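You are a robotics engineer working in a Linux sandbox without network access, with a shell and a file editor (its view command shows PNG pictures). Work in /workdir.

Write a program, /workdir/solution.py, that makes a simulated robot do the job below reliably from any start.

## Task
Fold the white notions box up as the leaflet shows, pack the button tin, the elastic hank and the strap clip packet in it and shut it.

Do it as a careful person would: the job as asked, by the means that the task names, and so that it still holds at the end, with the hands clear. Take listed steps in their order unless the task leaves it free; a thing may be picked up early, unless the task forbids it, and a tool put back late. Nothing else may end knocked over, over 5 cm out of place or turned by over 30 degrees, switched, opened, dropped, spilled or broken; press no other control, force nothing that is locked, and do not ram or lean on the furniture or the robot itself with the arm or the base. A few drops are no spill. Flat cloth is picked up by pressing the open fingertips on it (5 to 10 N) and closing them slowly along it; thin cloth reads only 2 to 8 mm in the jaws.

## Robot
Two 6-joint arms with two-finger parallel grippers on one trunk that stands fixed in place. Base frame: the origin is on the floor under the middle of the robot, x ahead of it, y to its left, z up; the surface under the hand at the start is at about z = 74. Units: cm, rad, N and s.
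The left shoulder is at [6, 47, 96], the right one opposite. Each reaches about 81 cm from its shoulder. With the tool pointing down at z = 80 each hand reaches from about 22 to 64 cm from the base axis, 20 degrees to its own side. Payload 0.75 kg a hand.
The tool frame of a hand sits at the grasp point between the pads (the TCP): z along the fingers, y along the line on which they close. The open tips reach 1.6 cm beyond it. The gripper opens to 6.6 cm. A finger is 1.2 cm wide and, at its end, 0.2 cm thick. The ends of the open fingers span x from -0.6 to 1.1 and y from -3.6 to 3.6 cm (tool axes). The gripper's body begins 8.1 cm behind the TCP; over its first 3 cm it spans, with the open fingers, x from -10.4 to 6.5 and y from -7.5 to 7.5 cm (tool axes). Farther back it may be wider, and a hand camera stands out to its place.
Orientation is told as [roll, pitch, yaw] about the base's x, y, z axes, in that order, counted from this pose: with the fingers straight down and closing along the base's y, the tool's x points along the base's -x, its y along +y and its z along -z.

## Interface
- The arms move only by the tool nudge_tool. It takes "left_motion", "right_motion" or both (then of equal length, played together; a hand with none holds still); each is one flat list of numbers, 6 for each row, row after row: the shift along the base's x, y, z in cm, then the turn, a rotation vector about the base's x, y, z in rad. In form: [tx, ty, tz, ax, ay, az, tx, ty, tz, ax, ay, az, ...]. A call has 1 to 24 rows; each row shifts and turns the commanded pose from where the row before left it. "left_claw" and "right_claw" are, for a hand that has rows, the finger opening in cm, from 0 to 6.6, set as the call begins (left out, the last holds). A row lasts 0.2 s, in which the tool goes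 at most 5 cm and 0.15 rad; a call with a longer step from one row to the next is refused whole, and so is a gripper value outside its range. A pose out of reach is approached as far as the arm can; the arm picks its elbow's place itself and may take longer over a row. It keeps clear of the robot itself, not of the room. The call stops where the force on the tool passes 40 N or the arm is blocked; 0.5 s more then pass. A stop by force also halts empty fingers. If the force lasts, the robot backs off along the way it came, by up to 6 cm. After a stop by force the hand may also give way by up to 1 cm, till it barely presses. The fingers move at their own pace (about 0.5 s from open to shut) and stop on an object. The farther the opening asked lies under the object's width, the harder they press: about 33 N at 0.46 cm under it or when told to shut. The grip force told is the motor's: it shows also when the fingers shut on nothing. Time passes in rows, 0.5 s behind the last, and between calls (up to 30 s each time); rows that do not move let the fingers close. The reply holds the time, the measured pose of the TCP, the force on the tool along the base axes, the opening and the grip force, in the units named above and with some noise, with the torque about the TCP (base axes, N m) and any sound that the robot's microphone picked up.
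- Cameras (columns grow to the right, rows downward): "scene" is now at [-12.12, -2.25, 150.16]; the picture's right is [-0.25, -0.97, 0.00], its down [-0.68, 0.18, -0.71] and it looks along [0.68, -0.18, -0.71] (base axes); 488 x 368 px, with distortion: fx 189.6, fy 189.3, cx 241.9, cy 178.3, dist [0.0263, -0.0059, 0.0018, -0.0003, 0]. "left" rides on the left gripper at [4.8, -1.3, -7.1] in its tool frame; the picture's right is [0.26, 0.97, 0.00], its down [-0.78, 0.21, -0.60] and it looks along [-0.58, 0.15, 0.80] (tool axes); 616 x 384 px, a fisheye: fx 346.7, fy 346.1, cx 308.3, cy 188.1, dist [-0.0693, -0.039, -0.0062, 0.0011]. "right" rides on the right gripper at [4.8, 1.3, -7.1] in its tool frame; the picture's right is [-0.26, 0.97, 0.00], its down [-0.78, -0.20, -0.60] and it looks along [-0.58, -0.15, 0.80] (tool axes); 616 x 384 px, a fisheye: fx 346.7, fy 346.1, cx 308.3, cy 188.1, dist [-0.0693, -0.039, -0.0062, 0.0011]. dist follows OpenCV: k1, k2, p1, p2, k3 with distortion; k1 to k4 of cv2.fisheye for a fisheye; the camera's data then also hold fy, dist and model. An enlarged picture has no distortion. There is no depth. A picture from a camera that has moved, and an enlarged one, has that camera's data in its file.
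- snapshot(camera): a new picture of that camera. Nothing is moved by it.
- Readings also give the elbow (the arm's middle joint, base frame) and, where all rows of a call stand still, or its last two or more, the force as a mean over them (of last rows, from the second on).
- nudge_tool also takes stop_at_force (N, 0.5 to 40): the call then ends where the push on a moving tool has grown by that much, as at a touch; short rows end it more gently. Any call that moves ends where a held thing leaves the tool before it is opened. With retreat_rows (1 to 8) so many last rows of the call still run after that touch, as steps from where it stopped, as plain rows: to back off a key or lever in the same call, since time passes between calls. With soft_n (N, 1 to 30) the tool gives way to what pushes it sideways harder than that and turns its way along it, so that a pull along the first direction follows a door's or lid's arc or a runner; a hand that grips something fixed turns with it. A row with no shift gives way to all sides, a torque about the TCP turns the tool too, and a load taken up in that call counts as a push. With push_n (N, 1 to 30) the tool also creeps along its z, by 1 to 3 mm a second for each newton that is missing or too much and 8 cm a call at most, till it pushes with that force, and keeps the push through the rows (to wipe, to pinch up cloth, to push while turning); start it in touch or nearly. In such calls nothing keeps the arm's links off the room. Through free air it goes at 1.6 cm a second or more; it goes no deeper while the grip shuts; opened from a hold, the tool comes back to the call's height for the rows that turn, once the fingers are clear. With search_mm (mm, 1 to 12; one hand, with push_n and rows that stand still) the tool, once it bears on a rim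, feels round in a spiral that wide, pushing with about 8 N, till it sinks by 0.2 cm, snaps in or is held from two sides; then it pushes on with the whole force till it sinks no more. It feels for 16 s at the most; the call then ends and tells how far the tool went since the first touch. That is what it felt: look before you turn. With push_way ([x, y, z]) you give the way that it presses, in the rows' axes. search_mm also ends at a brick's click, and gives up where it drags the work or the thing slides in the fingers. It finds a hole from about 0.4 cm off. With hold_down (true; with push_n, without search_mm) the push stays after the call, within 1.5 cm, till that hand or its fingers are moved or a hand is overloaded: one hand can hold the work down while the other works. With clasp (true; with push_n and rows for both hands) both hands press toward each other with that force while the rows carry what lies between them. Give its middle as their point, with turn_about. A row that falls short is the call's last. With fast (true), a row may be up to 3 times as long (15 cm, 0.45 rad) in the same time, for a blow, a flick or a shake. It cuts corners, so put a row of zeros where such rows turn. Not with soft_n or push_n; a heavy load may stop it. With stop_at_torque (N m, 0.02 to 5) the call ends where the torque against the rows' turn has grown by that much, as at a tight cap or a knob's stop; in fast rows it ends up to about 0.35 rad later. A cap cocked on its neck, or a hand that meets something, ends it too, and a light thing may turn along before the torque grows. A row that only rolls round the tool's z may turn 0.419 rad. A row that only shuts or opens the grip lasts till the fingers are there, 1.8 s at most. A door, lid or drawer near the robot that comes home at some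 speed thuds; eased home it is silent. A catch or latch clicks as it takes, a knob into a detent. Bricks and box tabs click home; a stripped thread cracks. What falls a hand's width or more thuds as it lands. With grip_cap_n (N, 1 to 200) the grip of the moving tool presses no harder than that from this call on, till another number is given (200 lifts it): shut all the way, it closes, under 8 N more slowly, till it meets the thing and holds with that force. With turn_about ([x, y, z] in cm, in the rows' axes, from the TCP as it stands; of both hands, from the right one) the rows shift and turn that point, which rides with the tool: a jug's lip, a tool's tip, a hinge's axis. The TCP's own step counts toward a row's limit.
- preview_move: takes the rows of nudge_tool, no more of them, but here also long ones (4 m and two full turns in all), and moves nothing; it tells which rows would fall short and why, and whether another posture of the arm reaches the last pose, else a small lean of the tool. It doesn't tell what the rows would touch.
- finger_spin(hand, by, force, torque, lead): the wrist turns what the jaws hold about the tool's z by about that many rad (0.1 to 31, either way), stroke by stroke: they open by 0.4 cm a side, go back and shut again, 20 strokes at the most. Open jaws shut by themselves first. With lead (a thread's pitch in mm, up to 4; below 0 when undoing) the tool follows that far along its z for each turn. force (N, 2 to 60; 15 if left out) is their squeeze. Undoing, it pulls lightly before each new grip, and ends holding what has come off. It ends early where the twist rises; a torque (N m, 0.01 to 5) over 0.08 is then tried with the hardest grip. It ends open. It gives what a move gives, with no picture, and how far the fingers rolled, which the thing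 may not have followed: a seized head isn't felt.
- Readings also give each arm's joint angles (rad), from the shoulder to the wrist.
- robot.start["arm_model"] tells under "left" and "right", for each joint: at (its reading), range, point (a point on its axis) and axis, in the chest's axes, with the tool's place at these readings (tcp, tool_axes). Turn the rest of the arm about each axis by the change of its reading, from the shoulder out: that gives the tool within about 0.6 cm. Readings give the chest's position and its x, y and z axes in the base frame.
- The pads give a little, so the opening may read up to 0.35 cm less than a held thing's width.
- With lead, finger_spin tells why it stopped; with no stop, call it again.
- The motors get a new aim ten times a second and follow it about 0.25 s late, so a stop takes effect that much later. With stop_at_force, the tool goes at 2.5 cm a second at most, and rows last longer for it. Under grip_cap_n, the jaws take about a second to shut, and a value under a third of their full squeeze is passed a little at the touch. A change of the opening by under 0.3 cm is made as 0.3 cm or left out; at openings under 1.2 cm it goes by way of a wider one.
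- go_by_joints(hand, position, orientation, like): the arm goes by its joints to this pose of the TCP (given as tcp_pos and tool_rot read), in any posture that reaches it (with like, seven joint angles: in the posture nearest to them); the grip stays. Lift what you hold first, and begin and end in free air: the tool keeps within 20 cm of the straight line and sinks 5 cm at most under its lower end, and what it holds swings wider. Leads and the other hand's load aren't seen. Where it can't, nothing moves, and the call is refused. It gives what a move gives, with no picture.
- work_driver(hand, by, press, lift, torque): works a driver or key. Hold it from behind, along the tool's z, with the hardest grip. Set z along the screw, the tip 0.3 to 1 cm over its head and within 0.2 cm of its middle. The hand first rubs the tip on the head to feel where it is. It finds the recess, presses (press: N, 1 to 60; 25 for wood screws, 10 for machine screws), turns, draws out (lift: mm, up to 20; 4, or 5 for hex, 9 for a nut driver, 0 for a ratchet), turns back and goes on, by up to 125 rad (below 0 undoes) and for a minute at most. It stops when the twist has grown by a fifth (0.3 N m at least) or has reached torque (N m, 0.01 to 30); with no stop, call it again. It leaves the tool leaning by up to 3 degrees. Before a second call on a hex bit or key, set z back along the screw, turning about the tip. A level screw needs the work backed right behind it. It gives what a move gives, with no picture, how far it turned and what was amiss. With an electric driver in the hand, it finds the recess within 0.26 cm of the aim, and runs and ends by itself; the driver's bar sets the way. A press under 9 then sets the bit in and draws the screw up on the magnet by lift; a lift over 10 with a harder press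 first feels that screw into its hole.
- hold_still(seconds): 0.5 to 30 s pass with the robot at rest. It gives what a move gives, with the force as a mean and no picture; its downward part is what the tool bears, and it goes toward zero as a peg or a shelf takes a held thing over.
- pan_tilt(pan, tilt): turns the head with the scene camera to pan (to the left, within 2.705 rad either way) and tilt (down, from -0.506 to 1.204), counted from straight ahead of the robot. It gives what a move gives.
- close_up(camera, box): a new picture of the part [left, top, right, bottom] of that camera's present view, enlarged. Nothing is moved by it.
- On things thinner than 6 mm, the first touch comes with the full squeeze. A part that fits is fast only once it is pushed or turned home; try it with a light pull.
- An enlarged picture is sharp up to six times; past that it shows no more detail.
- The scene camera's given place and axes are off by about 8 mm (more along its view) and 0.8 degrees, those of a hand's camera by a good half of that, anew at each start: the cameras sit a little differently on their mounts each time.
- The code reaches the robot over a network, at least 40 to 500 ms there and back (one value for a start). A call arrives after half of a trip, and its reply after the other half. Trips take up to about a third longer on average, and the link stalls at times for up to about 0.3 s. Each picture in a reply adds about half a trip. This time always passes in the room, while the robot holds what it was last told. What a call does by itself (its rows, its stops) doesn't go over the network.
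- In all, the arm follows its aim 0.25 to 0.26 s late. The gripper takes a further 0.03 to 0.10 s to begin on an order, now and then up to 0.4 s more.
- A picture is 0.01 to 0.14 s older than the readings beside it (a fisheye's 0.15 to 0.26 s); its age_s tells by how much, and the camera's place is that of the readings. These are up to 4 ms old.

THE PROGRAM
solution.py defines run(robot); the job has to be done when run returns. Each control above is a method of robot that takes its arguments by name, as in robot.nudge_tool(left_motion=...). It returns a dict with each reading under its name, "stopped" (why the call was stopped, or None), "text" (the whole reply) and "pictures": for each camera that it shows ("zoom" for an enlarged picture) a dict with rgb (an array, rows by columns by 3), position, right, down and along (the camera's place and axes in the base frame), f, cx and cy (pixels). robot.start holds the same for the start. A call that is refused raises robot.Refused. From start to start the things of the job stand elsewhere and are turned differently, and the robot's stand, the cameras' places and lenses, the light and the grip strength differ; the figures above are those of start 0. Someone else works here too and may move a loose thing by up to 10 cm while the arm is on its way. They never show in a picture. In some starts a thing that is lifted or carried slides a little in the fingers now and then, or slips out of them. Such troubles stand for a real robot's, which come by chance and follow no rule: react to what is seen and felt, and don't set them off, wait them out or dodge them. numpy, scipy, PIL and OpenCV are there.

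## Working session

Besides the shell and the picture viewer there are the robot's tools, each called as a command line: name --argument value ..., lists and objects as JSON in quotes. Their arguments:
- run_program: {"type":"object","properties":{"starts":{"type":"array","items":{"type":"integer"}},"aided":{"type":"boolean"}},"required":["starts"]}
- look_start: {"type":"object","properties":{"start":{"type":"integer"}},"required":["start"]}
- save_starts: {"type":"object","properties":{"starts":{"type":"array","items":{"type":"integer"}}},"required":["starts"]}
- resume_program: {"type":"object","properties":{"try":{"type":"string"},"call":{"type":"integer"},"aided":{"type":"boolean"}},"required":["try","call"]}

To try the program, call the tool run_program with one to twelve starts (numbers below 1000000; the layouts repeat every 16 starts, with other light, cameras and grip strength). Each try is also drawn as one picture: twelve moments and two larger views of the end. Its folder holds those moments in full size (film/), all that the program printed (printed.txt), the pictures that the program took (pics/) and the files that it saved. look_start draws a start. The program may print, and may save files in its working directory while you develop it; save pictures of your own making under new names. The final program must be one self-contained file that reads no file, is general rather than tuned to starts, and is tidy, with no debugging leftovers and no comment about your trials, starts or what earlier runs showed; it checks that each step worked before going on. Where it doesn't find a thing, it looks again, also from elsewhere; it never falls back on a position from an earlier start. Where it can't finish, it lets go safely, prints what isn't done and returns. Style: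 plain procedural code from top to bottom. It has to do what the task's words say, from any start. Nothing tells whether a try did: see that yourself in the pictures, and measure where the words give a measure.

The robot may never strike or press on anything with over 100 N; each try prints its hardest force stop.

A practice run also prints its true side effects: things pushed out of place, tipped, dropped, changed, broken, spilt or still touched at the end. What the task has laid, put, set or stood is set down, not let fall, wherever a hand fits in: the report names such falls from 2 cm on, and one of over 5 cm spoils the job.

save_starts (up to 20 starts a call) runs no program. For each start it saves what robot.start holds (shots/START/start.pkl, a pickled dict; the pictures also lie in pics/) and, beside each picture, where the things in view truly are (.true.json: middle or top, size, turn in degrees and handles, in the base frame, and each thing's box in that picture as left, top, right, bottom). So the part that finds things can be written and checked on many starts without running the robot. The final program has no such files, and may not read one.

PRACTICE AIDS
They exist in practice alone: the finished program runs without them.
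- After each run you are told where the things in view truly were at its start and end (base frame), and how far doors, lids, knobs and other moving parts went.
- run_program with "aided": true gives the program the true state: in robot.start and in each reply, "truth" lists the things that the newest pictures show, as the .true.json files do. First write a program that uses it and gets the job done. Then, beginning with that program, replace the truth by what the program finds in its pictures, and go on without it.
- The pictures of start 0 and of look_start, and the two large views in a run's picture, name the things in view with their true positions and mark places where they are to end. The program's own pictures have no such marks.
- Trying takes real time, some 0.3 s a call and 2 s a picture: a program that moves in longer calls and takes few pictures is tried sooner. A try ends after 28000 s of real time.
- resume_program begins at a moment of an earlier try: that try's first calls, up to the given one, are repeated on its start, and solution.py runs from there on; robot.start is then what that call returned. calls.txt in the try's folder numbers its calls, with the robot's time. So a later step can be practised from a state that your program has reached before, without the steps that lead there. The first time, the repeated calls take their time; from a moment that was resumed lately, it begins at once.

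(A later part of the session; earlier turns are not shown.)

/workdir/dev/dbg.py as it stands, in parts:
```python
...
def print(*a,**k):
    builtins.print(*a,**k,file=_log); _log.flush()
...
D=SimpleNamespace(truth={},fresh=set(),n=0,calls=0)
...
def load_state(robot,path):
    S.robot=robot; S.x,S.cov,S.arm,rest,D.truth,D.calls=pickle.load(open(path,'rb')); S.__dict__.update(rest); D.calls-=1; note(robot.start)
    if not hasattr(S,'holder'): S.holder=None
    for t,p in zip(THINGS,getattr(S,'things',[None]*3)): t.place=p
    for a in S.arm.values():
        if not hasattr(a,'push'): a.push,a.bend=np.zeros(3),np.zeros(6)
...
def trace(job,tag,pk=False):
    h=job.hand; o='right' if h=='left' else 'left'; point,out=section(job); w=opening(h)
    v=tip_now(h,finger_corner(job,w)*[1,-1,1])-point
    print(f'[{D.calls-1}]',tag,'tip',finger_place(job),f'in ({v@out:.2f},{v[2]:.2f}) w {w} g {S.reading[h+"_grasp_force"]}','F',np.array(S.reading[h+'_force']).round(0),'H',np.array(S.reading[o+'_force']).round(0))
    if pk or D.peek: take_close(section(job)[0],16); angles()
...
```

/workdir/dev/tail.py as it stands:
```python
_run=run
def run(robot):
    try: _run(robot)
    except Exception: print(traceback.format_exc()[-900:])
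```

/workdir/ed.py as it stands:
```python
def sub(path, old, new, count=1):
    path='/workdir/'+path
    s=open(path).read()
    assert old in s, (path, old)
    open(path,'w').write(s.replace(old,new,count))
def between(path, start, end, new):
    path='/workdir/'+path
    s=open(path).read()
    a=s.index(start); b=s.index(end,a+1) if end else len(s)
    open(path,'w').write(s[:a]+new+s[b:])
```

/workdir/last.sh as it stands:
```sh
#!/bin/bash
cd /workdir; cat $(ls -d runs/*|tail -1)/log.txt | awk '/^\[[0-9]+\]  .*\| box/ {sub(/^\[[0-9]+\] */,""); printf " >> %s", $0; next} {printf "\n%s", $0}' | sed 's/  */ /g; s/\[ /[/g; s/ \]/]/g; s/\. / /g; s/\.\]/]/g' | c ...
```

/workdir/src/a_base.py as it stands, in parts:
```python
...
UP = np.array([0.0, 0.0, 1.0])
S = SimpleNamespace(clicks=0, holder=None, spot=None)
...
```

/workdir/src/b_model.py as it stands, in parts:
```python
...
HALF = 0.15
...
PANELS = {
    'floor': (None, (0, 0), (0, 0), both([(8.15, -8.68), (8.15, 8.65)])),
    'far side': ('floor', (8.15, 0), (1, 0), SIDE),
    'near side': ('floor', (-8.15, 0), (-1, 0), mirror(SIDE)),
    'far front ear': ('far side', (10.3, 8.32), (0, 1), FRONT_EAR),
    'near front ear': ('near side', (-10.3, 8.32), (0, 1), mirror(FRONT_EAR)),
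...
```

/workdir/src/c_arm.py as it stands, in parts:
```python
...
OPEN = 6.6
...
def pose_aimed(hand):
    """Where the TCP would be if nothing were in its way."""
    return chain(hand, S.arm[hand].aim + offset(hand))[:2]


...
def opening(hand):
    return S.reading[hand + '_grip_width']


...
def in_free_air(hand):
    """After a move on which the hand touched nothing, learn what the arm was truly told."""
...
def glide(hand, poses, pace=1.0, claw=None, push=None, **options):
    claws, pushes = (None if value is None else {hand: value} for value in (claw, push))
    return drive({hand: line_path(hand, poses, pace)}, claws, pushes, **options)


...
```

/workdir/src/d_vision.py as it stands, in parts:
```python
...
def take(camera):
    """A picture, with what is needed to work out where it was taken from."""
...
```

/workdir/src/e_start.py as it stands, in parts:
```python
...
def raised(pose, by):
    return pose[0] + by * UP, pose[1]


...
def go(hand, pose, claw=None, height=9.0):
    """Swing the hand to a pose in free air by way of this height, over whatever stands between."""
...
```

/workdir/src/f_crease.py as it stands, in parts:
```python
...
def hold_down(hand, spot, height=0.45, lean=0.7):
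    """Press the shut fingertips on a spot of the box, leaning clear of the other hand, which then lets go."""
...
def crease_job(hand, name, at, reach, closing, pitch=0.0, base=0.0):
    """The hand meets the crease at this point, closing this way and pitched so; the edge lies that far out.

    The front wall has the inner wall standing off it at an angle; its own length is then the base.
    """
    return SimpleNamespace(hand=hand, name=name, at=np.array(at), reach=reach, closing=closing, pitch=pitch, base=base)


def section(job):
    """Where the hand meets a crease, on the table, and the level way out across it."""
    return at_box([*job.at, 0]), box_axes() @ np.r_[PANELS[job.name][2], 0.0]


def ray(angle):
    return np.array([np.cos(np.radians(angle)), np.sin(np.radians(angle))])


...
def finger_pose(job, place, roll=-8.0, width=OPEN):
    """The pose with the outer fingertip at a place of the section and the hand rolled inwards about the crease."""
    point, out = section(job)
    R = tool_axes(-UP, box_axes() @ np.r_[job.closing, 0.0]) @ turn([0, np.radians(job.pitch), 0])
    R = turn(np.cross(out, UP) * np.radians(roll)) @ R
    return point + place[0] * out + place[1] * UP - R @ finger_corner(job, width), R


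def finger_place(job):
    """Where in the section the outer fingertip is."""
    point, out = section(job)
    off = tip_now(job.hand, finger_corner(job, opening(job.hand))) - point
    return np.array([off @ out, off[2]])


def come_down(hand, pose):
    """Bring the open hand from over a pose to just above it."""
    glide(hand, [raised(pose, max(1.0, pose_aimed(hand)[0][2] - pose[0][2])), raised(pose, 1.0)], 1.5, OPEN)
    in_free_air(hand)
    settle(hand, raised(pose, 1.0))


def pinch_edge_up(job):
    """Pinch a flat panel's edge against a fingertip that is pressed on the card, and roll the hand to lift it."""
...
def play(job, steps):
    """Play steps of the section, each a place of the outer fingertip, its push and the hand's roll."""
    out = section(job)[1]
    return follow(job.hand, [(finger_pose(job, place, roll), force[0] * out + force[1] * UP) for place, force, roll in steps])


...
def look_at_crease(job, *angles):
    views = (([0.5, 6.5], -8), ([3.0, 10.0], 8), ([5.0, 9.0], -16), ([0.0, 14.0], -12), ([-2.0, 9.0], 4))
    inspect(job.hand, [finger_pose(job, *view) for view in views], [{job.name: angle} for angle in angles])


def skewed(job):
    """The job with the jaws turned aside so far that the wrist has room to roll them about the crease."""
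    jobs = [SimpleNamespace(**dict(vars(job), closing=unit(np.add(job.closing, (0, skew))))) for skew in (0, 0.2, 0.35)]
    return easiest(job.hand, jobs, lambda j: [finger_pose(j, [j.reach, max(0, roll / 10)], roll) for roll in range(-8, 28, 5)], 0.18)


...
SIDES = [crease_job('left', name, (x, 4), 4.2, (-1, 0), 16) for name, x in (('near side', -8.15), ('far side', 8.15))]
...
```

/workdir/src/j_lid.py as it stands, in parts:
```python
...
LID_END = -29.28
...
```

```bash
cd /workdir && python3 sum.py 12; for s in 2 5 13; do echo "---- $s"; grep -v "POOR" runs/076_start$s/log.txt | sed -n '/=== fold_sides/,$p' | head -36 | cut -c1-150; done
```

```text
076_start2 t=1826 poor=0 slide_box@29 sides@46 <<Again: the near side does not stay folded>> slide_box@171 sides@172 <<Again: the far side does not stay folded>> slide_box@321 sides@322 ears@407 set_sides@468 front@503 !stopped_in_row_3_(left {click, click} wings@546 <<Again: the near wing does not stay folded>> slide_box@676 wings@677 <<Again: the near wing does not stay folded>> slide_box@810 wings@811 <<Stopped, as the near wing does not stay folded. Not done: fold the wings and the flap, pac>> end@936
     [937] END FS=89? NS=89 FFE=90 NFE=90 FBE=83? NBE=85 FW=89 WT=83 IW=96 nwing=24 | box [38.1, 3.6] 2 
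076_start3 t=1030 poor=20 slide_box@29 csr sides@65 ears@152 set_sides@213 front@248 {click, click} wings@290 pack@405 cbl cbl cbl cel csr shut_lid@512 end@574
     [575] END FS=90? NS=89 FFE=90 NFE=90? FBE=90? NBE=89 FW=89 WT=81 IW=98 BW=87 lid=92 fwing=96 nwing=89 flap=87 | box [37.4, 4.3] 1 
076_start4 t=1157 poor=8 slide_box@29 csr sides@68 ears@128 set_sides@192 front@229 !stopped_in_row_3_(left {click, click} wings@271 pack@370 cbl cel csr shut_lid@433 end@492
     [493] END FS=89? NS=89 FFE=90 NFE=90 FBE=90? NBE=90 FW=89 WT=82 IW=98 BW=90 lid=92 fwing=103? nwing=91 flap=88 | box [38.4, 4.2] 1 
076_start5 t=874 poor=1 slide_box@29 sides@46 <<Again: the near side does not stay folded>> slide_box@181 sides@182 <<Again: the far side does not stay folded>> slide_box@418 sides@419 <<Stopped, as the far side does not stay folded. Not done: fold the side walls up, turn the >> end@555
     [556] END NS=94? NFE=-37 NBE=-37 | box [37.5, 3.1] 2 
076_start6 t=957 poor=15 slide_box@29 cbl sides@65 ears@130 set_sides@195 front@229 !stopped_in_row_3_(left {click, click} wings@270 pack@395 cbl cel csr shut_lid@461 end@521
     [522] END FS=89? NS=90 FFE=90 NFE=90? FBE=89 NBE=89 FW=89 WT=84 IW=94 BW=87 lid=93 fwing=99? nwing=90 flap=87 | box [38.3, 4.3] -2 
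076_start7 t=1273 poor=33 slide_box@29 sides@46 ears@154 set_sides@216 front@251 !stopped_in_row_3_(left {click, click} wings@291 !40 pack@443 <<Again: the button tin lies out of reach>> slide_box@454 pack@468 cbl cel csr csr csr shut_lid@549 end@609
     [610] END FS=89? NS=89 FFE=90 NFE=90 FBE=90? NBE=90 FW=89 WT=81 IW=98 BW=90 lid=92 fwing=94? nwing=90 flap=88 | box [38.3, 4.3] -1 
076_start8 t=687 poor=3 slide_box@29 sides@39 ears@101 set_sides@166 front@204 {click, click} wings@244 pack@330 <<Again: the button tin lies out of reach>> slide_box@341 pack@342 <<Again: the button tin lies out of reach>> slide_box@353 pack@354 <<Stopped, as the button tin lies out of reach. Not done: pack the three things, shut the li>> end@363
     [364] END FS=89? NS=90? FFE=90 NFE=90 FBE=89? NBE=86 FW=89 WT=81 IW=98 fwing=102 nwing=93 flap=76 | box [38.8, 2.8] 0 
076_start9 t=1101 poor=14 slide_box@29 cbl cel sides@79 ears@147 set_sides@209 front@246 {click, click} wings@288 pack@434 cbl cel csr shut_lid@498 end@558
     [559] END FS=89? NS=90 FFE=90 NFE=90 FBE=90? NBE=89 FW=89 WT=82 IW=96 BW=87 lid=93 fwing=102? nwing=89 flap=86 | box [37.8, 4.8] -1 
076_start11 t=1053 poor=17 slide_box@29 csr sides@58 ears@126 set_sides@193 front@229 {click, click} wings@270 pack@386 cbl cel csr shut_lid@448 end@510
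     [511] END FS=89? NS=90 FFE=90 NFE=90? FBE=90 NBE=90 FW=89 WT=81 IW=98 BW=90 lid=92 fwing=100? nwing=89 flap=88 | box [38.4, 4.9] 0 
076_start12 t=886 poor=22 slide_box@29 sides@39 ears@96 set_sides@157 front@193 !stopped_in_row_3_(left {click, click} wings@234 <<Again: the far wing does not stay folded>> slide_box@410 wings@411 pack@467 <<Again: the button tin lies out of reach>> slide_box@480 pack@481 <<Again: the button tin lies out of reach>> slide_box@494 pack@495 <<Stopped, as the button tin lies out of reach. Not done: pack the three things, shut the li>> end@506
     [507] END FS=89? NS=89? FFE=90 NFE=90 FBE=89? NBE=84 FW=89 WT=82 IW=97 fwing=103 nwing=97 flap=75 | box [38.4, 3.7] -1 
076_start13 t=1965 poor=6 slide_box@29 cbl cel cel cel cel cel cel cel cel sides@108 <<Again: the far side does not stay folded>> slide_box@274 sides@275 <<Again: the far side does not stay folded>> slide_box@408 sides@409 ears@517 set_sides@583 front@619 {click, click} wings@659 <<Again: the near wing does not stay folded>> slide_box@790 wings@807 pack@933 <<Again: the button tin lies out of reach>> slide_box@944 pack@954 cbl cel cel cel cel cel cel cel cel cel cel cel cel cel <<Again: the elastic hank is not in the box>> slide_box@1049 pack@1050 cel cel cel cel cel cel cel cel cel cel cel cel cel cel <<Stopped, as the elastic hank is not in the box. Not done: pack the three things, shut the >> end@1128
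     [1129] END FS=89? NS=90 FFE=90? NFE=90? FBE=82 NBE=84 FW=89 WT=84 IW=96 fwing=99 nwing=97 flap=74 | box [38.8, 3.6] -2 
076_start14 t=1137 poor=9 slide_box@29 csr csr sides@74 !40 ears@160 set_sides@223 front@256 !stopped_in_row_3_(left {click, click} wings@297 pack@454 <<Again: the button tin lies out of reach>> slide_box@465 pack@482 cbl cel csr shut_lid@545 end@605
     [606] END FS=89? NS=90 FFE=90 NFE=90? FBE=89 NBE=89 FW=89 WT=81 IW=98 BW=87 lid=95 fwing=103? nwing=90 flap=85 | box [37.8, 4.3] -2 
---- 2
=== fold_sides at call 46 t 88
[54] fit  left share 1.00 n 162 sur 0.9 place [38.02  3.63] -1.8 
[54]  true  | box [38.2, 3.3] -2 
[66] fit  left share 1.00 n 163 sur 0.8 place [38.05  3.61] -1.8 
[66]  true  | box [38.1, 3.3] -2 
[78] fit  left share 1.00 n 163 sur 0.7 place [38.1  3.6] -1.8 
[78]  true  | box [38.1, 3.2] -2 
[90] fit  left share 1.00 n 163 sur 0.7 place [38.    3.61] -1.9 
[90]  true  | box [38.1, 3.2] -2 
[104] fit  left share 1.00 n 163 sur 0.5 place [38.04  3.57] -1.9 
[104]  true  | box [38.1, 3.2] -2 
[116] fit  left share 1.00 n 163 sur 0.5 place [38.01  3.59] -1.8 
[116]  true  | box [38.1, 3.2] -2 
[128] fit  left share 1.00 n 164 sur 0.4 place [37.98  3.56] -1.9 
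[128]  true  | box [38.1, 3.2] -2 
[141] fit  left share 1.00 n 165 sur 0.5 place [38.03  3.54] -1.9 
[141]  true  | box [38.1, 3.2] -2 
[153] fit  left share 1.00 n 162 sur 0.5 place [38.02  3.54] -2.1 NS=6
[153]  true NS=6 | box [38.1, 3.2] -2 
[162] fit  left share 0.91 n 142 sur 0.7 place [38.12  3.53] -2.1 NS=84 NFE=-5 NBE=-12
[162]  true NS=85 NFE=-5 NBE=-5 | box [38.2, 3.1] -2 
Again: the near side does not stay folded
[171] fit  scene share 0.98 n 619 sur 1.0 place [38.06  3.4 ] -2.2 NS=86 NFE=-5 NBE=-5
[171]  true NS=85? NFE=-5 NBE=-5 | box [38.2, 3.1] -2 
=== slide_box at call 171 t 328
   true button tin [-6.23 32.3 ] -61.0 75.0 0 believed [-6.26 32.12]
   true elastic hank [ 5.87 29.62] -96.0 74.9 0 believed [ 5.74 29.52]
   true strap clip packet [  3.95 -41.49] -81.0 75.0 0 believed [  3.94 -41.22]
=== fold_sides at call 172 t 331
[180] fit  left share 0.90 n 141 sur 0.5 place [38.21  3.46] -1.9 NS=84 NFE=-5 NBE=-5
[180]  true NS=85 NFE=-5 NBE=-5 | box [38.2, 3.0] -2 
[188] fit  left share 0.97 n 122 sur 0.3 place [38.12  3.35] -2.1 NS=88 NFE=-12 NBE=-12
[188]  true NS=88 NFE=-14 NBE=-14 | box [38.2, 3.0] -2 
[193] fit  left share 1.00 n 177 sur 1.6 place [38.25  3.01] -2.3 NS=86 NFE=-12 NBE=-12
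[193]  true NS=88 NFE=-14 NBE=-14 | box [38.2, 3.0] -2 
[205] fit  left share 0.97 n 173 sur 0.6 place [38.31  3.02] -2.1 NS=86 NFE=-12 NBE=-12
---- 5
=== fold_sides at call 46 t 77
[54] fit  left share 1.00 n 168 sur 0.6 place [38.    3.35] -2.1 
[54]  true  | box [38.5, 3.4] -1 
[69] fit  left share 1.00 n 168 sur 0.4 place [37.99  3.35] -2.0 
[69]  true  | box [38.5, 3.4] -2 
[81] fit  left share 1.00 n 168 sur 0.5 place [37.98  3.28] -2.3 
[81]  true  | box [38.5, 3.3] -2 
[96] fit  left share 1.00 n 169 sur 0.6 place [37.94  3.28] -2.2 
[96]  true  | box [38.5, 3.3] -2 
[109] fit  left share 1.00 n 169 sur 0.4 place [37.97  3.27] -2.3 
[109]  true  | box [38.5, 3.3] -2 
[121] fit  left share 1.00 n 169 sur 0.4 place [37.93  3.29] -2.2 
[121]  true  | box [38.5, 3.3] -2 
[133] fit  left share 1.00 n 167 sur 0.4 place [37.97  3.24] -2.2 
[133]  true  | box [38.4, 3.2] -2 
[145] fit  left share 1.00 n 167 sur 0.4 place [37.99  3.22] -2.2 
[145]  true  | box [38.4, 3.2] -2 
[158] fit  left share 1.00 n 167 sur 0.5 place [37.97  3.21] -2.3 
[158]  true  | box [38.4, 3.2] -2 
[172] fit  left share 1.00 n 168 sur 0.4 place [37.99  3.25] -2.1 
[172]  true  | box [38.4, 3.2] -2 
Again: the near side does not stay folded
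[181] fit  scene share 1.00 n 593 sur 0.5 place [37.99  3.11] -2.0 
[181]  true  | box [38.5, 3.1] -2 
=== slide_box at call 181 t 280
   true button tin [-6.04 24.  ] -81.0 75.0 0 believed [-5.74 23.91]
   true elastic hank [ 7.82 25.49] -91.0 74.9 0 believed [ 7.96 25.28]
   true strap clip packet [  8.13 -43.74] -66.0 75.0 0 believed [  7.76 -43.57]
=== fold_sides at call 182 t 282
[191] fit  left share 1.00 n 167 sur 0.3 place [37.95  3.06] -2.3 
[191]  true  | box [38.4, 3.1] -2 
[203] fit  left share 1.00 n 168 sur 0.4 place [37.93  3.01] -2.3 
[203]  true  | box [38.4, 3.0] -2 
[216] fit  left share 1.00 n 168 sur 0.4 place [37.94  3.01] -2.4 
[216]  true  | box [38.4, 3.0] -2 
[229] fit  left share 1.00 n 168 sur 0.3 place [37.94  3.  ] -2.3 
---- 13
=== fold_sides at call 108 t 175
[116] fit  left share 0.88 n 142 sur 0.7 place [38.41  3.21] 0.4 NS=2
[116]  true  | box [38.7, 3.2] 0 
[129] fit  left share 0.89 n 142 sur 0.8 place [38.33  3.17] 0.2 NS=14
[129]  true NS=15 | box [38.7, 3.1] 0 
[137] fit  left share 0.92 n 147 sur 0.6 place [38.46  3.14] 0.3 NS=85 NFE=-9 NBE=-12
[137]  true NS=86 NFE=-10 NBE=-10 | box [38.7, 3.1] 0 
[145] fit  left share 0.92 n 106 sur 0.3 place [38.53  3.11] 0.2 NS=93 NFE=-12 NBE=-12
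[145]  true NS=93 NFE=-36 NBE=-36 | box [38.7, 3.1] 0 
[147] fit  left share 0.86 n 74 sur 0.8 place [38.51  3.12] 0.2 NS=93 NFE=-12 NBE=-12
[147]  true NS=93 NFE=-36 NBE=-36 | box [38.7, 3.1] 0 
[149] fit  left share 0.94 n 170 sur 2.0 place [38.44  3.13] 0.2 NS=93 NFE=-35 NBE=-12
[149]  true NS=93 NFE=-36 NBE=-36 | box [38.7, 3.0] 0 
[153] fit  left share 0.98 n 177 sur 1.5 place [38.55  2.98] 0.1 NS=94 NFE=-35 NBE=-12
[153]  true NS=93 NFE=-36 NBE=-36 | box [38.7, 3.0] 0 
[165] fit  left share 0.98 n 176 sur 1.0 place [38.48  3.  ] 0.2 NS=94 NFE=-35 NBE=-12
[165]  true NS=93 NFE=-36 NBE=-36 | box [38.7, 3.1] 0 
[177] fit  left share 0.97 n 175 sur 0.9 place [38.49  3.03] 0.3 NS=93 NFE=-35 NBE=-12
[177]  true NS=93 NFE=-36 NBE=-36 | box [38.6, 3.1] 0 
[189] fit  left share 0.98 n 177 sur 0.7 place [38.52  3.02] 0.3 NS=93 NFE=-35 NBE=-12
[189]  true NS=93 NFE=-36 NBE=-36 | box [38.6, 3.1] 0 
[201] fit  left share 0.97 n 176 sur 0.8 place [38.36  3.06] 0.5 NS=93 NFE=-35 NBE=-12
[201]  true NS=93 NFE=-36 NBE=-36 | box [38.6, 3.1] 0 
[214] fit  left share 0.97 n 175 sur 0.8 place [38.37  3.08] 0.9 NS=93 NFE=-35 NBE=-12
[214]  true NS=93 NFE=-36 NBE=-36 | box [38.5, 3.1] 1 
[226] fit  left share 0.98 n 175 sur 0.7 place [38.27  3.09] 1.1 NS=93 NFE=-35 NBE=-12
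[226]  true NS=93 NFE=-36 NBE=-36 | box [38.4, 3.1] 1 
[240] fit  left share 0.97 n 175 sur 0.8 place [38.19  3.12] 1.6 NS=93 NFE=-35 NBE=-12
[240]  true NS=93 NFE=-36 NBE=-36 | box [38.3, 3.2] 1 
[252] fit  left share 0.97 n 175 sur 0.8 place [38.21  3.13] 1.7 NS=93 NFE=-35 NBE=-12
[252]  true NS=93 NFE=-36 NBE=-36 | box [38.3, 3.2] 1 
[265] fit  left share 0.97 n 175 sur 0.7 place [38.15  3.14] 1.8 NS=92 NFE=-35 NBE=-12
[265]  true NS=93 NFE=-36 NBE=-36 | box [38.3, 3.2] 2 
Again: the far side does not stay folded
[274] fit  scene share 0.99 n 627 sur 1.9 place [38.02  3.15] 1.4 NS=95 NFE=-36 NBE=-36
[274]  true NS=93? NFE=-36 NBE=-36 | box [38.3, 3.1] 2 
```

```bash
cd /workdir && cat build.sh; ls dev/ | tr '\n' ' '; cat > dev/e200.py <<'EOF'
def run(robot):
    load_state(robot,'/workdir/runs/076_start5/fold_sides_46.pkl')
    hold_down('right', (0, -4))
    job=skewed(SIDES[0]); print(job)
    go(job.hand, finger_pose(job, [0.5, 6.5]), OPEN)
    look_at_crease(job, 0)
    D.peek=True
    pinch_edge_up(job)
    look_at_crease(job, 12, 0, 25)
    D.peek=False
    pinch_edge_up(job)
    look_at_crease(job, 12, 0, 25)
EOF
./build.sh dev/e200.py
```

```text
#!/bin/bash
cd /workdir; cat src/*.py dev/dbg.py $1 dev/tail.py > solution.py; python3 -m py_compile solution.py
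an8.py an8b.py an8c.py armerr.pkl armerr.py armfit.py boxposes.npy clear.py dbg.py e1.py e10.py e11.py e12.py e13.py e14.py e15.py e16.py e17.py e18.py e19.py e2.py e20.py e21.py e22.py e23.py e24.py e25.py e26.py e27.py e28.py e29.py e3.py e30.py e31.py e32.py e33.py e34.py e35.py e36.py e37.py e38.py e39.py e4.py e40.py e41.py e42.py e43.py e5.py e6.py e7.py e8.py e9.py finger.pkl fitdims.py fitfinger.py fitk.py full.py kin.py lib.py lib0.py model.py ortho.py pinch.py plot.py refit.py refit_all.py t1.py t_search.py tail.py tips.py vision.py 
```

resume_program --try "076_start5" --call 46 --aided true

```text
start 5: the program ran to its end; ended at 136 s after 45 calls; force stops 0; side effects: notions box is still touched; picture: runs/077_start5/film.png
truly, at the start (base frame, cm): white notions box middle [43.3, -1.1, 74.1], turned 147.0 degrees; button tin middle [33.3, 27.3, 75.0], turned -81.0 degrees; white notions box inside top [43.2, -1.3, 74.3], turned 147.0 degrees; elastic hank middle [47.2, 28.3, 74.9], turned -91.0 degrees; strap clip packet middle [45.1, -40.9, 75.0], turned -66.0 degrees; white notions box lid middle [31.9, -18.9, 74.1], turned to 0.0 degrees (shut 90.0, open 0.0); white notions box back wall middle [37.5, -10.2, 74.1], turned to -0.0 degrees (shut 90.0, open 0.0); white notions box right front ear middle [40.6, 13.7, 74.1], turned to -0.0 degrees (shut 90.0, open 0.0); white notions box right side middle [34.6, 4.4, 74.1], turned to 0.0 degrees (shut 90.0, open 0.0); white notions box right lid wing middle [23.9, -14.1, 74.1], turned to 0.0 degrees (shut 90.0, open 0.0); white notions box right back ear middle [28.8, -4.6, 74.1], turned to 0.0 degrees (shut 90.0, open 0.0); white notions box left lid wing middle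 [39.6, -24.2, 74.1], turned to 0.0 degrees (shut 90.0, open 0.0); white notions box left back ear middle [46.2, -15.7, 74.1], turned to 0.0 degrees (shut 90.0, open 0.0); white notions box lid flap middle [26.6, -27.2, 74.1], turned to 0.0 degrees (shut 90.0, open 0.0); white notions box front wall middle [49.2, 8.0, 74.1], turned to -0.0 degrees (shut 90.0, open 0.0); white notions box wall top middle [50.5, 10.1, 74.1], turned to 0.0 degrees (shut 90.0, open 0.0)
truly, at the end (base frame, cm): white notions box middle [38.5, 3.3, 74.1], turned 178.0 degrees; button tin middle [33.3, 27.3, 75.0], turned -81.0 degrees; white notions box inside top [38.5, 3.2, 74.3], turned 178.0 degrees; elastic hank middle [47.2, 28.3, 74.9], turned -91.0 degrees; strap clip packet middle [45.1, -40.9, 75.0], turned -66.0 degrees; white notions box back wall middle [38.2, -7.5, 74.1], turned to 0.2 degrees (shut 90.0, open 0.0); white notions box right side middle [28.2, 3.6, 74.2], turned to 0.1 degrees (shut 90.0, open 0.0); white notions box left side middle [48.8, 3.1, 74.2], turned to 0.2 degrees (shut 90.0, open 0.0); white notions box left back ear middle [48.5, -7.7, 74.2], turned to 0.1 degrees (shut 90.0, open 0.0); white notions box right front ear middle [28.5, 14.6, 74.2], turned to 0.1 degrees (shut 90.0, open 0.0); white notions box right back ear middle [27.9, -7.1, 74.2], turned to 0.2 degrees (shut 90.0, open 0.0); white notions box front wall middle [38.8, 14.2, 74.2], turned to 0.0 degrees (shut 90.0, open 0.0); white notions box wall top middle [38.8, 16.7, 74.2], turned to 0.3 degrees (shut 90.0, open 0.0); white notions box inner wall middle [38.9, 19.1, 74.2], turned to 0.0 degrees (shut 90.0, open 0.0); white notions box lid middle [37.9, -17.8, 74.2], turned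 to -0.2 degrees (shut 90.0, open 0.0); white notions box left lid wing middle [47.3, -18.3, 74.2], turned to 0.2 degrees (shut 90.0, open 0.0)
truly, parts that move: white notions box lid turns from 90 (shut) to 0 (open) degrees: 0 at the start, -0.2 to 0.1 on the way, -0.2 at the end; white notions box back wall turns from 90 (shut) to 0 (open) degrees: -0 at the start, -0.1 to 0.2 on the way, 0.2 at the end; white notions box right front ear turns from 90 (shut) to 0 (open) degrees: -0 at the start, -0 to 0.1 on the way, 0.1 at the end; white notions box right side turns from 90 (shut) to 0 (open) degrees: 0 at the start, 0 to 13.2 on the way, 0.1 at the end; white notions box right lid wing turns from 90 (shut) to 0 (open) degrees: 0 at the start, 0 to 0.1 on the way, 0.1 at the end; white notions box right back ear turns from 90 (shut) to 0 (open) degrees: 0 at the start, 0 to 0.2 on the way, 0.2 at the end; white notions box left lid wing turns from 90 (shut) to 0 (open) degrees: 0 at the start, 0 to 0.2 on the way, 0.2 at the end; white notions box left back ear turns from 90 (shut) to 0 (open) degrees: 0 at the start, 0 to 0.1 on the way, 0.1 at the end
```

```bash
cd /workdir && ./last.sh; for s in 7 3 14 8; do echo "-- $s"; grep -h "true " runs/076_start$s/log.txt | sed -n '1,400p' | awk '{$1=$1};1' | grep -v believed | sed 's/| box.*//' | awk '{printf "%s; ", $0}' | cut -c1-700; echo; done
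```

```text
namespace(hand='left', name='near side', at=array([-8.15, 4]), reach=4.2, closing=array([-1., 0]), pitch=16, base=0.0)
[54] fit left share 1.00 n 168 sur 0.7 place [38 3.35] -2.2 >> true | box [38.5, 3.4] -1 
[60] down tip [4.65 -0.02] in (-1.89,0.27) w 6.55 g 0.1 F [4 -5 20] H [4 3 19] >> | box [38.5, 3.4] -1 
[62] touched tip [4.13 0.02] in (-1.74,0.20) w 5.87 g 8.4 F [-4 6 22] H [1 2 20] >> | box [38.5, 3.4] -1 
[64] press 18.0 tip [4.14 0.04] in (-1.73,0.19) w 5.87 g 8.6 F [-3 4 24] H [1 2 20] >> | box [38.5, 3.4] -1 
[66] pinched tip [4.12 0.29] in (-0.96,0.20) w 5.09 g 12.4 F [-8 8 21] H [2 1 21] >> NS=4 | box [38.5, 3.4] -1 
[68] roll 9 tip [4.02 0.89] in (-0.84,0.17) w 4.92 g 11.9 F [-8 9 21] H [2 2 21] >> NS=13 | box [38.5, 3.4] -1 
[70] roll 18 tip [3.37 1.54] in (-0.77,0.22) w 4.35 g 0.0 F [-8 6 20] H [2 1 22] >> | box [38.5, 3.4] -1 
[72] roll 27 tip [3.1 2.16] in (-0.78,0.24) w 4.33 g 0.0 F [-7 4 17] H [0 1 21] >> | box [38.5, 3.4] -2 
[78] fit left share 1.00 n 167 sur 0.4 place [38.03 3.35] -2.1 >> true | box [38.5, 3.4] -2 
[82] down tip [4.62 -0.07] in (-1.95,0.23) w 6.57 g 0.0 F [2 -5 17] H [2 2 21]
[83] touched tip [4.19 -0.04] in (-1.75,0.15) w 5.95 g 8.1 F [-6 6 19] H [2 2 21]
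[84] press 21.0 tip [4.19 -0.04] in (-1.77,0.15) w 5.97 g 8.7 F [3 -9 22] H [3 2 21]
[85] pinched tip [4.15 0.25] in (-0.98,0.16) w 5.13 g 12.9 F [-7 5 21] H [3 2 21]
[86] roll 27 tip [3.08 2.15] in (-0.92,0.19) w 4.46 g 0.1 F [-7 4 22] H [2 1 22]
[91] fit left share 1.00 n 166 sur 0.6 place [37.98 3.37] -2.2 >> true | box [38.5, 3.3] -2 

-- 7
[4] true ; [7] true ; [9] true ; [11] true ; [13] true ; [18] true ; [20] true ; [22] true ; [24] true ; [31] true ; [36] true ; [38] true ; [43] true ; [54] true ; [67] true NS=14 ; [75] true NS=87 NFE=-13 NBE=-13 ; [80] true NS=87 NFE=-13 NBE=-13 ; [94] true NS=87 NFE=-13 NBE=-13 ; [106] true NS=87 NFE=-13 NBE=-13 ; [121] true NS=87 NFE=-13 NBE=-13 ; [133] true FS=2 NS=87 NFE=-13 NBE=-13 ; [145] true FS=13 NS=87 NFE=-13 NBE=-13 ; [154] true FS=87 NS=87 FFE=-13 NFE=-13 FBE=-13 NBE=-12 ; [158] true FS=87 NS=87 FFE=-13 NFE=-13 FBE=-13 NBE=-12 ; [168] true FS=87 NS=80 FFE=-13 NFE=85 FBE=-13 NBE=-12 ; [171] true FS=87 NS=80 FFE=-13 NFE=85 FBE=-13 NBE=-12 ; [181] true FS=83 NS=80 FFE=87 NFE=85 F

-- 3
[4] true ; [7] true ; [9] true ; [11] true ; [13] true ; [18] true ; [20] true ; [22] true ; [24] true ; [50] true ; [55] true ; [57] true ; [62] true ; [74] true ; [78] true ; [78] true ; [80] true ; [92] true NS=13 ; [100] true NS=87 NFE=-13 NBE=-13 ; [105] true NS=87 NFE=-13 NBE=-13 ; [117] true NS=87 NFE=-13 NBE=-13 ; [129] true FS=2 NS=87 NFE=-13 NBE=-13 ; [142] true FS=13 NS=87 NFE=-13 NBE=-13 ; [152] true FS=89 NS=87 FFE=-21 NFE=-13 FBE=-21 NBE=-13 ; [156] true FS=89 NS=87 FFE=-21 NFE=-13 FBE=-21 NBE=-13 ; [166] true FS=89 NS=81 FFE=-21 NFE=85 FBE=-21 NBE=-13 ; [169] true FS=89 NS=81 FFE=-21 NFE=85 FBE=-21 NBE=-13 ; [179] true FS=85 NS=81 FFE=88 NFE=85 FBE=-21 NBE=-13 ; [190] true FS=

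-- 14
[4] true ; [7] true ; [9] true ; [11] true ; [13] true ; [18] true ; [20] true ; [22] true ; [24] true ; [66] true ; [71] true ; [82] true ; [94] true NS=4 ; [106] true NS=14 ; [114] true NS=86 NFE=-11 NBE=-11 ; [122] true NS=91 NFE=-28 NBE=-28 ; [127] true NS=91 NFE=-28 NBE=-28 ; [138] true NS=91 NFE=-28 NBE=-28 ; [151] true FS=15 NS=91 NFE=-28 NBE=-28 ; [160] true FS=88 NS=91 FFE=-14 NFE=-28 FBE=-14 NBE=-28 ; [164] true FS=88 NS=91 FFE=-14 NFE=-28 FBE=-14 NBE=-28 ; [174] true FS=88 NS=80 FFE=-14 NFE=84 FBE=-14 NBE=-28 ; [177] true FS=88 NS=80 FFE=-14 NFE=83 FBE=-14 NBE=-28 ; [187] true FS=82 NS=80 FFE=87 NFE=83 FBE=-14 NBE=-28 ; [200] true FS=82 NS=80 FFE=87 NFE=83 FBE=-14? NBE=-28 ; [200]

-- 8
[4] true ; [7] true ; [9] true ; [11] true ; [13] true ; [18] true ; [20] true ; [22] true ; [24] true ; [31] true ; [36] true ; [47] true ; [59] true NS=12 ; [67] true NS=85 NFE=-6 NBE=-6 ; [75] true NS=92 NFE=-31 NBE=-31 ; [80] true NS=92 NFE=-31 NBE=-31 ; [92] true FS=12 NS=92 NFE=-31 NBE=-31 ; [101] true FS=88 NS=92 FFE=-14 NFE=-31 FBE=-14 NBE=-31 ; [105] true FS=88 NS=92 FFE=-14 NFE=-31 FBE=-14 NBE=-31 ; [116] true FS=88 NS=80 FFE=-14 NFE=85 FBE=-14 NBE=-31 ; [119] true FS=88 NS=80 FFE=-14 NFE=85 FBE=-14 NBE=-31 ; [129] true FS=84 NS=80 FFE=86 NFE=85 FBE=-14 NBE=-31 ; [142] true FS=84 NS=80 FFE=86 NFE=85 FBE=-14? NBE=-31 ; [142] true FS=84 NS=80 FFE=86 NFE=85 FBE=-14? NBE=-31 ; [153] tr
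```

```bash
cd /workdir && cat > dev/e201.py <<'EOF'
def pinch2(job,inward=0,cap=17,under=1.4,press0=18):
    hand, span, across = job.hand, OPEN - 0.5, abs(np.dot(job.closing, PANELS[job.name][2]))
    inner = np.array([job.reach - across * span, 2 * HALF]); out=section(job)[1]
    def pose(roll, width):
        return finger_pose(job, inner + across * width * ray(roll), roll, width)
    come_down(hand, pose(-2.6, OPEN))
    glide(hand, [pose(-2.6, OPEN)], 0.6)
    stopped = glide(hand, [pose(-2.6, OPEN)] * 3, push=-18 * UP)
    stopped = stopped or glide(hand, [pose(-2.6, span)] * 2 + [pose(roll, span) for roll in (-2.2, -1.8)], 1.0, span - 0.8, grip_cap_n=10)
    trace(job, 'touched'); take(hand)
    span = opening(hand)
    inner[0] = finger_place(job)[0] - across * span
    stopped = stopped or glide(hand, [pose(-1.5, span)] * 3, push=-press0 * UP-inward*out)
    trace(job, 'pressed')
    stopped = stopped or glide(hand, [pose(roll, span) for roll in (-1, 0, 1)], 1.0, span - under, grip_cap_n=cap)
    trace(job, 'pinched'); take(hand)
    for roll in np.arange(3, 28, 2.5):
        stopped = stopped or glide(hand, [pose(roll, span - roll / 60)], 3.0)
        trace(job, f'roll {roll}'); take(hand)
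        if S.reading[hand+'_grasp_force']<1: break
    glide(hand, [pose_aimed(hand)], 3.0, push=0)
    glide(hand, [raised(pose_aimed(hand), 0.2)], 3.0, OPEN)
    glide(hand, [raised(pose(10, OPEN), 1.0), raised(pose(-8, OPEN), 6.5)], 2.0)
    in_free_air(hand)
def run(robot):
    load_state(robot,'/workdir/runs/076_start5/fold_sides_46.pkl')
    hold_down('right', (0, -4))
    job=skewed(SIDES[0]); print(job)
    go(job.hand, finger_pose(job, [0.5, 6.5]), OPEN)
    look_at_crease(job, 0)
    D.peek=True
    pinch2(job)
    look_at_crease(job, 12, 0, 25)
    pinch2(job,10,22)
    look_at_crease(job, 12, 0, 25)
EOF
./build.sh dev/e201.py
```

```text
(no output)
```

resume_program --try "076_start5" --call 46 --aided true

```text
start 5: the program ran to its end; ended at 156 s after 87 calls; force stops 0; side effects: notions box is still touched; picture: runs/078_start5/film.png
truly, at the start (base frame, cm): white notions box middle [43.3, -1.1, 74.1], turned 147.0 degrees; button tin middle [33.3, 27.3, 75.0], turned -81.0 degrees; white notions box inside top [43.2, -1.3, 74.3], turned 147.0 degrees; elastic hank middle [47.2, 28.3, 74.9], turned -91.0 degrees; strap clip packet middle [45.1, -40.9, 75.0], turned -66.0 degrees; white notions box lid middle [31.9, -18.9, 74.1], turned to 0.0 degrees (shut 90.0, open 0.0); white notions box back wall middle [37.5, -10.2, 74.1], turned to -0.0 degrees (shut 90.0, open 0.0); white notions box right front ear middle [40.6, 13.7, 74.1], turned to -0.0 degrees (shut 90.0, open 0.0); white notions box right side middle [34.6, 4.4, 74.1], turned to 0.0 degrees (shut 90.0, open 0.0); white notions box right lid wing middle [23.9, -14.1, 74.1], turned to 0.0 degrees (shut 90.0, open 0.0); white notions box right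 back ear middle [28.8, -4.6, 74.1], turned to 0.0 degrees (shut 90.0, open 0.0); white notions box left lid wing middle [39.6, -24.2, 74.1], turned to 0.0 degrees (shut 90.0, open 0.0); white notions box left back ear middle [46.2, -15.7, 74.1], turned to 0.0 degrees (shut 90.0, open 0.0); white notions box lid flap middle [26.6, -27.2, 74.1], turned to 0.0 degrees (shut 90.0, open 0.0); white notions box front wall middle [49.2, 8.0, 74.1], turned to -0.0 degrees (shut 90.0, open 0.0); white notions box wall top middle [50.5, 10.1, 74.1], turned to 0.0 degrees (shut 90.0, open 0.0)
truly, at the end (base frame, cm): white notions box middle [38.7, 3.2, 74.1], turned 178.0 degrees; button tin middle [33.3, 27.3, 75.0], turned -81.0 degrees; white notions box inside top [38.7, 3.0, 74.3], turned 178.0 degrees; elastic hank middle [47.2, 28.3, 74.9], turned -91.0 degrees; strap clip packet middle [45.1, -40.9, 75.0], turned -66.0 degrees; white notions box back wall middle [38.3, -7.6, 74.1], turned to 0.2 degrees (shut 90.0, open 0.0); white notions box right side middle [28.4, 3.5, 74.5], turned to 8.3 degrees (shut 90.0, open 0.0); white notions box left side middle [49.0, 2.9, 74.2], turned to 0.2 degrees (shut 90.0, open 0.0); white notions box right front ear middle [28.8, 14.6, 74.5], turned to 0.1 degrees (shut 90.0, open 0.0); white notions box left back ear middle [48.6, -7.9, 74.2], turned to 0.1 degrees (shut 90.0, open 0.0); white notions box right back ear middle [28.1, -7.2, 74.5], turned to 0.1 degrees (shut 90.0, open 0.0); white notions box front wall middle [39.0, 14.0, 74.2], turned to 0.0 degrees (shut 90.0, open 0.0); white notions box wall top middle [39.1, 16.5, 74.2], turned to 0.3 degrees (shut 90.0, open 0.0); white notions box inner wall middle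 [39.2, 19.0, 74.2], turned to 0.0 degrees (shut 90.0, open 0.0); white notions box lid middle [38.0, -17.9, 74.2], turned to -0.2 degrees (shut 90.0, open 0.0); white notions box left lid wing middle [47.3, -18.5, 74.2], turned to 0.2 degrees (shut 90.0, open 0.0)
truly, parts that move: white notions box lid turns from 90 (shut) to 0 (open) degrees: 0 at the start, -0.2 to 0 on the way, -0.2 at the end; white notions box back wall turns from 90 (shut) to 0 (open) degrees: -0 at the start, -0 to 0.2 on the way, 0.2 at the end; white notions box right front ear turns from 90 (shut) to 0 (open) degrees: -0 at the start, -0 to 0.1 on the way, 0.1 at the end; white notions box right side turns from 90 (shut) to 0 (open) degrees: 0 at the start, 0 to 26.4 on the way, 8.3 at the end; white notions box right lid wing turns from 90 (shut) to 0 (open) degrees: 0 at the start, 0 to 0.1 on the way, 0.1 at the end; white notions box right back ear turns from 90 (shut) to 0 (open) degrees: 0 at the start, 0 to 0.2 on the way, 0.1 at the end; white notions box left lid wing turns from 90 (shut) to 0 (open) degrees: 0 at the start, 0 to 0.2 on the way, 0.2 at the end; white notions box left back ear turns from 90 (shut) to 0 (open) degrees: 0 at the start, 0 to 0.1 on the way, 0.1 at the end
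```

```bash
cd /workdir && ./last.sh; ls $(ls -d runs/*|tail -1)/pics | grep left | grep -v json | tr '\n' ' '
```

```text
namespace(hand='left', name='near side', at=array([-8.15, 4]), reach=4.2, closing=array([-1., 0]), pitch=16, base=0.0)
[54] fit left share 1.00 n 168 sur 0.7 place [38 3.37] -2.2 >> true | box [38.5, 3.4] -1 
[59] touched tip [4.15 -0.01] in (-1.72,0.20) w 5.87 g 8.1 F [-4 5 21] H [2 3 20] >> | box [38.5, 3.4] -1 
[62] pressed tip [4.14 0] in (-1.73,0.20) w 5.87 g 7.7 F [-6 7 21] H [2 2 20] >> | box [38.5, 3.4] -1 
[64] pinched tip [4.13 0.22] in (-1.32,0.19) w 5.45 g 15.9 F [-8 7 26] H [4 2 18] >> NS=4 | box [38.5, 3.4] -1 
[67] roll 3.0 tip [4.11 0.41] in (-0.87,0.19) w 4.98 g 13.1 F [-6 6 23] H [3 1 21] >> NS=6 | box [38.5, 3.4] -1 
[70] roll 5.5 tip [4.09 0.63] in (-0.83,0.21) w 4.94 g 11.8 F [-8 7 21] H [3 2 21] >> NS=9 | box [38.5, 3.4] -1 
[73] roll 8.0 tip [4.05 0.85] in (-0.83,0.20) w 4.92 g 11.3 F [-8 8 21] H [2 2 22] >> NS=12 | box [38.5, 3.4] -1 
[76] roll 10.5 tip [3.99 1.07] in (-0.84,0.20) w 4.92 g 10.8 F [-8 7 22] H [2 2 21] >> NS=14 | box [38.5, 3.4] -1 
[79] roll 13.0 tip [3.53 1.18] in (-0.82,0.21) w 4.45 g 0.0 F [-6 5 19] H [3 2 21] >> | box [38.5, 3.4] -1 
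[86] fit left share 1.00 n 168 sur 0.5 place [38 3.37] -2.2 >> true | box [38.5, 3.4] -1 
[91] touched tip [4.15 0.01] in (-1.69,0.18) w 5.85 g 8.8 F [-7 8 22] H [3 2 21] >> | box [38.5, 3.4] -1 
[94] pressed tip [4.12 0.01] in (-1.71,0.19) w 5.83 g 8.0 F [-8 -0 10] H [2 2 21] >> | box [38.5, 3.3] -2 
[96] pinched tip [4.05 0.24] in (-1.25,0.22) w 5.3 g 17.0 F [-15 9 22] H [2 2 22] >> NS=4 | box [38.5, 3.3] -2 
[99] roll 3.0 tip [4.02 0.39] in (-0.85,0.19) w 4.88 g 11.2 F [-17 10 22] H [3 3 22] >> NS=6 | box [38.6, 3.3] -2 
[102] roll 5.5 tip [3.98 0.6] in (-0.86,0.18) w 4.86 g 11.1 F [-19 12 24] H [2 2 22] >> NS=9 | box [38.6, 3.3] -2 
[105] roll 8.0 tip [3.92 0.76] in (-0.90,0.16) w 4.86 g 11.0 F [-19 10 24] H [2 2 22] >> NS=12 | box [38.6, 3.3] -2 
[108] roll 10.5 tip [3.86 0.98] in (-0.92,0.18) w 4.85 g 10.6 F [-18 10 22] H [3 2 22] >> NS=15 | box [38.6, 3.3] -2 
[111] roll 13.0 tip [3.79 1.17] in (-0.93,0.17) w 4.83 g 9.8 F [-18 10 25] H [3 2 22] >> NS=17 | box [38.6, 3.2] -2 
[114] roll 15.5 tip [3.7 1.38] in (-0.95,0.19) w 4.81 g 9.2 F [-19 10 25] H [3 3 22] >> NS=20 | box [38.6, 3.2] -2 
[117] roll 18.0 tip [3.59 1.59] in (-0.99,0.20) w 4.79 g 9.1 F [-19 10 24] H [3 1 22] >> NS=23 | box [38.6, 3.2] -2 
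[120] roll 20.5 tip [3.5 1.78] in (-0.99,0.19) w 4.77 g 8.0 F [-18 10 24] H [2 0 21] >> NS=26 | box [38.7, 3.2] -2 
[123] roll 23.0 tip [3.4 2] in (-1.02,0.21) w 4.77 g 8.7 F [-17 8 23] H [3 0 22] >> NS=8 | box [38.7, 3.2] -2 
[126] roll 25.5 tip [2.57 1.96] in (-1.26,0.23) w 4.2 g 0.0 F [-15 4 19] H [2 1 22] >> NS=8 | box [38.7, 3.2] -2 
[133] fit left share 1.00 n 168 sur 0.7 place [38.15 3.22] -2.5 NS=8 >> true NS=8 | box [38.7, 3.2] -2 

069_left.png 077_left.png 083_left.png 086_left.png 090_left.png 093_left.png 096_left.png 100_left.png 105_left.png 114_left.png 119_left.png 123_left.png 126_left.png 129_left.png 132_left.png 136_left.png 139_left.png 142_left.png 145_left.png 149_left.png 152_left.png 158_left.png 
```

```bash
cd /workdir && python3 - <<'EOF'
from ed import *
between('src/f_crease.py','def pinch_edge_up(job):','def play(job, steps):','''def pinch_edge_up(job):
    """Pinch a flat panel's edge against a fingertip that is pressed on the card, and roll the hand to lift it.

    The pressed fingertip's friction backs only half of the squeeze that the edge needs; the arm adds the rest.
    """
    hand, span, across = job.hand, OPEN - 0.5, abs(np.dot(job.closing, PANELS[job.name][2]))
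    inner = np.array([job.reach - across * span, 2 * HALF])

    def pose(roll, width):
        return finger_pose(job, inner + across * width * ray(roll), roll, width)

    come_down(hand, pose(-2.6, OPEN))
    glide(hand, [pose(-2.6, OPEN)], 0.6)
    stopped = glide(hand, [pose(-2.6, OPEN)] * 3, push=-18 * UP)
    stopped = stopped or glide(hand, [pose(-2.6, span)] * 2 + [pose(roll, span) for roll in (-2.2, -1.8)], 1.0,
                               span - 0.8, grip_cap_n=10)
    trace(job, 'touched')
    span = opening(hand)
    inner[0] = finger_place(job)[0] - across * span
    push = -(18 + np.clip(20 - S.reading[hand + '_force'][2], 0, 6)) * UP - D.F * section(job)[1]
    stopped = stopped or glide(hand, [pose(-1.5, span)] * 3, push=push)
    stopped = stopped or glide(hand, [pose(roll, span) for roll in (-1, 0, 1)], 1.0, span - 2.2, grip_cap_n=D.cap)
    trace(job, 'pinched')
    for part in np.array_split(np.arange(3, 28, 3), 3 if D.peek else 1):
        stopped = stopped or glide(hand, [pose(roll, span - roll / 60) for roll in part], 3.0)
        trace(job, f'roll {part[-1]}')
    glide(hand, [pose_aimed(hand)], 3.0, push=0)
    glide(hand, [raised(pose_aimed(hand), 0.2)], 3.0, OPEN)
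    glide(hand, [raised(pose(10, OPEN), 1.0), raised(pose(-8, OPEN), 6.5)], 2.0)
    in_free_air(hand)


''')
EOF
cat > dev/e202.py <<'EOF'
D.F=10; D.cap=16
JOBS=[(('right',(0,-4)),SIDES[0]),(('right',(0,-4)),SIDES[1])]+[(('left',(0,-14),0.45,0.85),crease_job('right',*a)) for a in (('near wing', (-7.7, -23), 3.45, (1, 0)),('far wing', (7.7, -23), 3.45, (1, 0)),('flap', (0, LID_END), 3.32, (0, 1)))]
def tests():
    for hold,job in JOBS:
        hold_down(*hold)
        job=skewed(job); print('##',job.name,job.closing)
        go(job.hand, finger_pose(job, [0.5, 6.5]), OPEN)
        look_at_crease(job, 0)
        pinch_edge_up(job)
        look_at_crease(job, 12, 0, 25)
def run(robot):
    load_state(robot,'/workdir/runs/076_start5/fold_sides_46.pkl')
    D.peek=True
    tests()
EOF
./build.sh dev/e202.py
```

```text
(no output)
```

resume_program --try "076_start5" --call 46 --aided true

```text
start 5: the program ran to its end; ended at 150 s after 55 calls; force stops 0; side effects: notions box is still touched; picture: runs/079_start5/film.png
truly, at the start (base frame, cm): white notions box middle [43.3, -1.1, 74.1], turned 147.0 degrees; button tin middle [33.3, 27.3, 75.0], turned -81.0 degrees; white notions box inside top [43.2, -1.3, 74.3], turned 147.0 degrees; elastic hank middle [47.2, 28.3, 74.9], turned -91.0 degrees; strap clip packet middle [45.1, -40.9, 75.0], turned -66.0 degrees; white notions box lid middle [31.9, -18.9, 74.1], turned to 0.0 degrees (shut 90.0, open 0.0); white notions box back wall middle [37.5, -10.2, 74.1], turned to -0.0 degrees (shut 90.0, open 0.0); white notions box right front ear middle [40.6, 13.7, 74.1], turned to -0.0 degrees (shut 90.0, open 0.0); white notions box right side middle [34.6, 4.4, 74.1], turned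 to 0.0 degrees (shut 90.0, open 0.0); white notions box right lid wing middle [23.9, -14.1, 74.1], turned to 0.0 degrees (shut 90.0, open 0.0); white notions box right back ear middle [28.8, -4.6, 74.1], turned to 0.0 degrees (shut 90.0, open 0.0); white notions box left lid wing middle [39.6, -24.2, 74.1], turned to 0.0 degrees (shut 90.0, open 0.0); white notions box left back ear middle [46.2, -15.7, 74.1], turned to 0.0 degrees (shut 90.0, open 0.0); white notions box lid flap middle [26.6, -27.2, 74.1], turned to 0.0 degrees (shut 90.0, open 0.0); white notions box front wall middle [49.2, 8.0, 74.1], turned to -0.0 degrees (shut 90.0, open 0.0); white notions box wall top middle [50.5, 10.1, 74.1], turned to 0.0 degrees (shut 90.0, open 0.0)
truly, at the end (base frame, cm): white notions box middle [37.8, 3.5, 74.1], turned -179.0 degrees; button tin middle [33.3, 27.3, 75.0], turned -81.0 degrees; white notions box inside top [37.8, 3.3, 74.3], turned -179.0 degrees; elastic hank middle [47.2, 28.3, 74.9], turned -91.0 degrees; strap clip packet middle [45.1, -40.9, 75.0], turned -66.0 degrees; white notions box back wall middle [38.0, -7.3, 74.2], turned to 0.2 degrees (shut 90.0, open 0.0); white notions box left side middle [48.1, 3.7, 74.4], turned to 5.8 degrees (shut 90.0, open 0.0); white notions box left back ear middle [48.3, -7.1, 74.4], turned to 0.1 degrees (shut 90.0, open 0.0); white notions box right side middle [27.6, 3.3, 74.6], turned to 12.2 degrees (shut 90.0, open 0.0); white notions box right back ear middle [27.8, -7.5, 74.6], turned to 0.1 degrees (shut 90.0, open 0.0); white notions box front wall middle [37.6, 14.3, 74.2], turned to 0.1 degrees (shut 90.0, open 0.0); white notions box lid middle [38.2, -17.6, 74.2], turned to -0.3 degrees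 (shut 90.0, open 0.0); white notions box left lid wing middle [47.6, -17.8, 74.2], turned to 0.2 degrees (shut 90.0, open 0.0); white notions box wall top middle [37.6, 16.8, 74.2], turned to 0.3 degrees (shut 90.0, open 0.0); white notions box left front ear middle [47.9, 14.7, 74.4], turned to 0.1 degrees (shut 90.0, open 0.0); white notions box right lid wing middle [28.9, -18.1, 74.2], turned to 0.1 degrees (shut 90.0, open 0.0)
truly, parts that move: white notions box lid turns from 90 (shut) to 0 (open) degrees: 0 at the start, -0.4 to 0 on the way, -0.3 at the end; white notions box back wall turns from 90 (shut) to 0 (open) degrees: -0 at the start, -0 to 0.4 on the way, 0.2 at the end; white notions box right front ear turns from 90 (shut) to 0 (open) degrees: -0 at the start, -0 to 0.1 on the way, 0.1 at the end; white notions box right side turns from 90 (shut) to 0 (open) degrees: 0 at the start, 0 to 33.6 on the way, 12.2 at the end; white notions box right lid wing turns from 90 (shut) to 0 (open) degrees: 0 at the start, 0 to 0.1 on the way, 0.1 at the end; white notions box right back ear turns from 90 (shut) to 0 (open) degrees: 0 at the start, 0 to 0.1 on the way, 0.1 at the end; white notions box left lid wing turns from 90 (shut) to 0 (open) degrees: 0 at the start, 0 to 0.2 on the way, 0.2 at the end; white notions box left back ear turns from 90 (shut) to 0 (open) degrees: 0 at the start, 0 to 0.1 on the way, 0.1 at the end
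```

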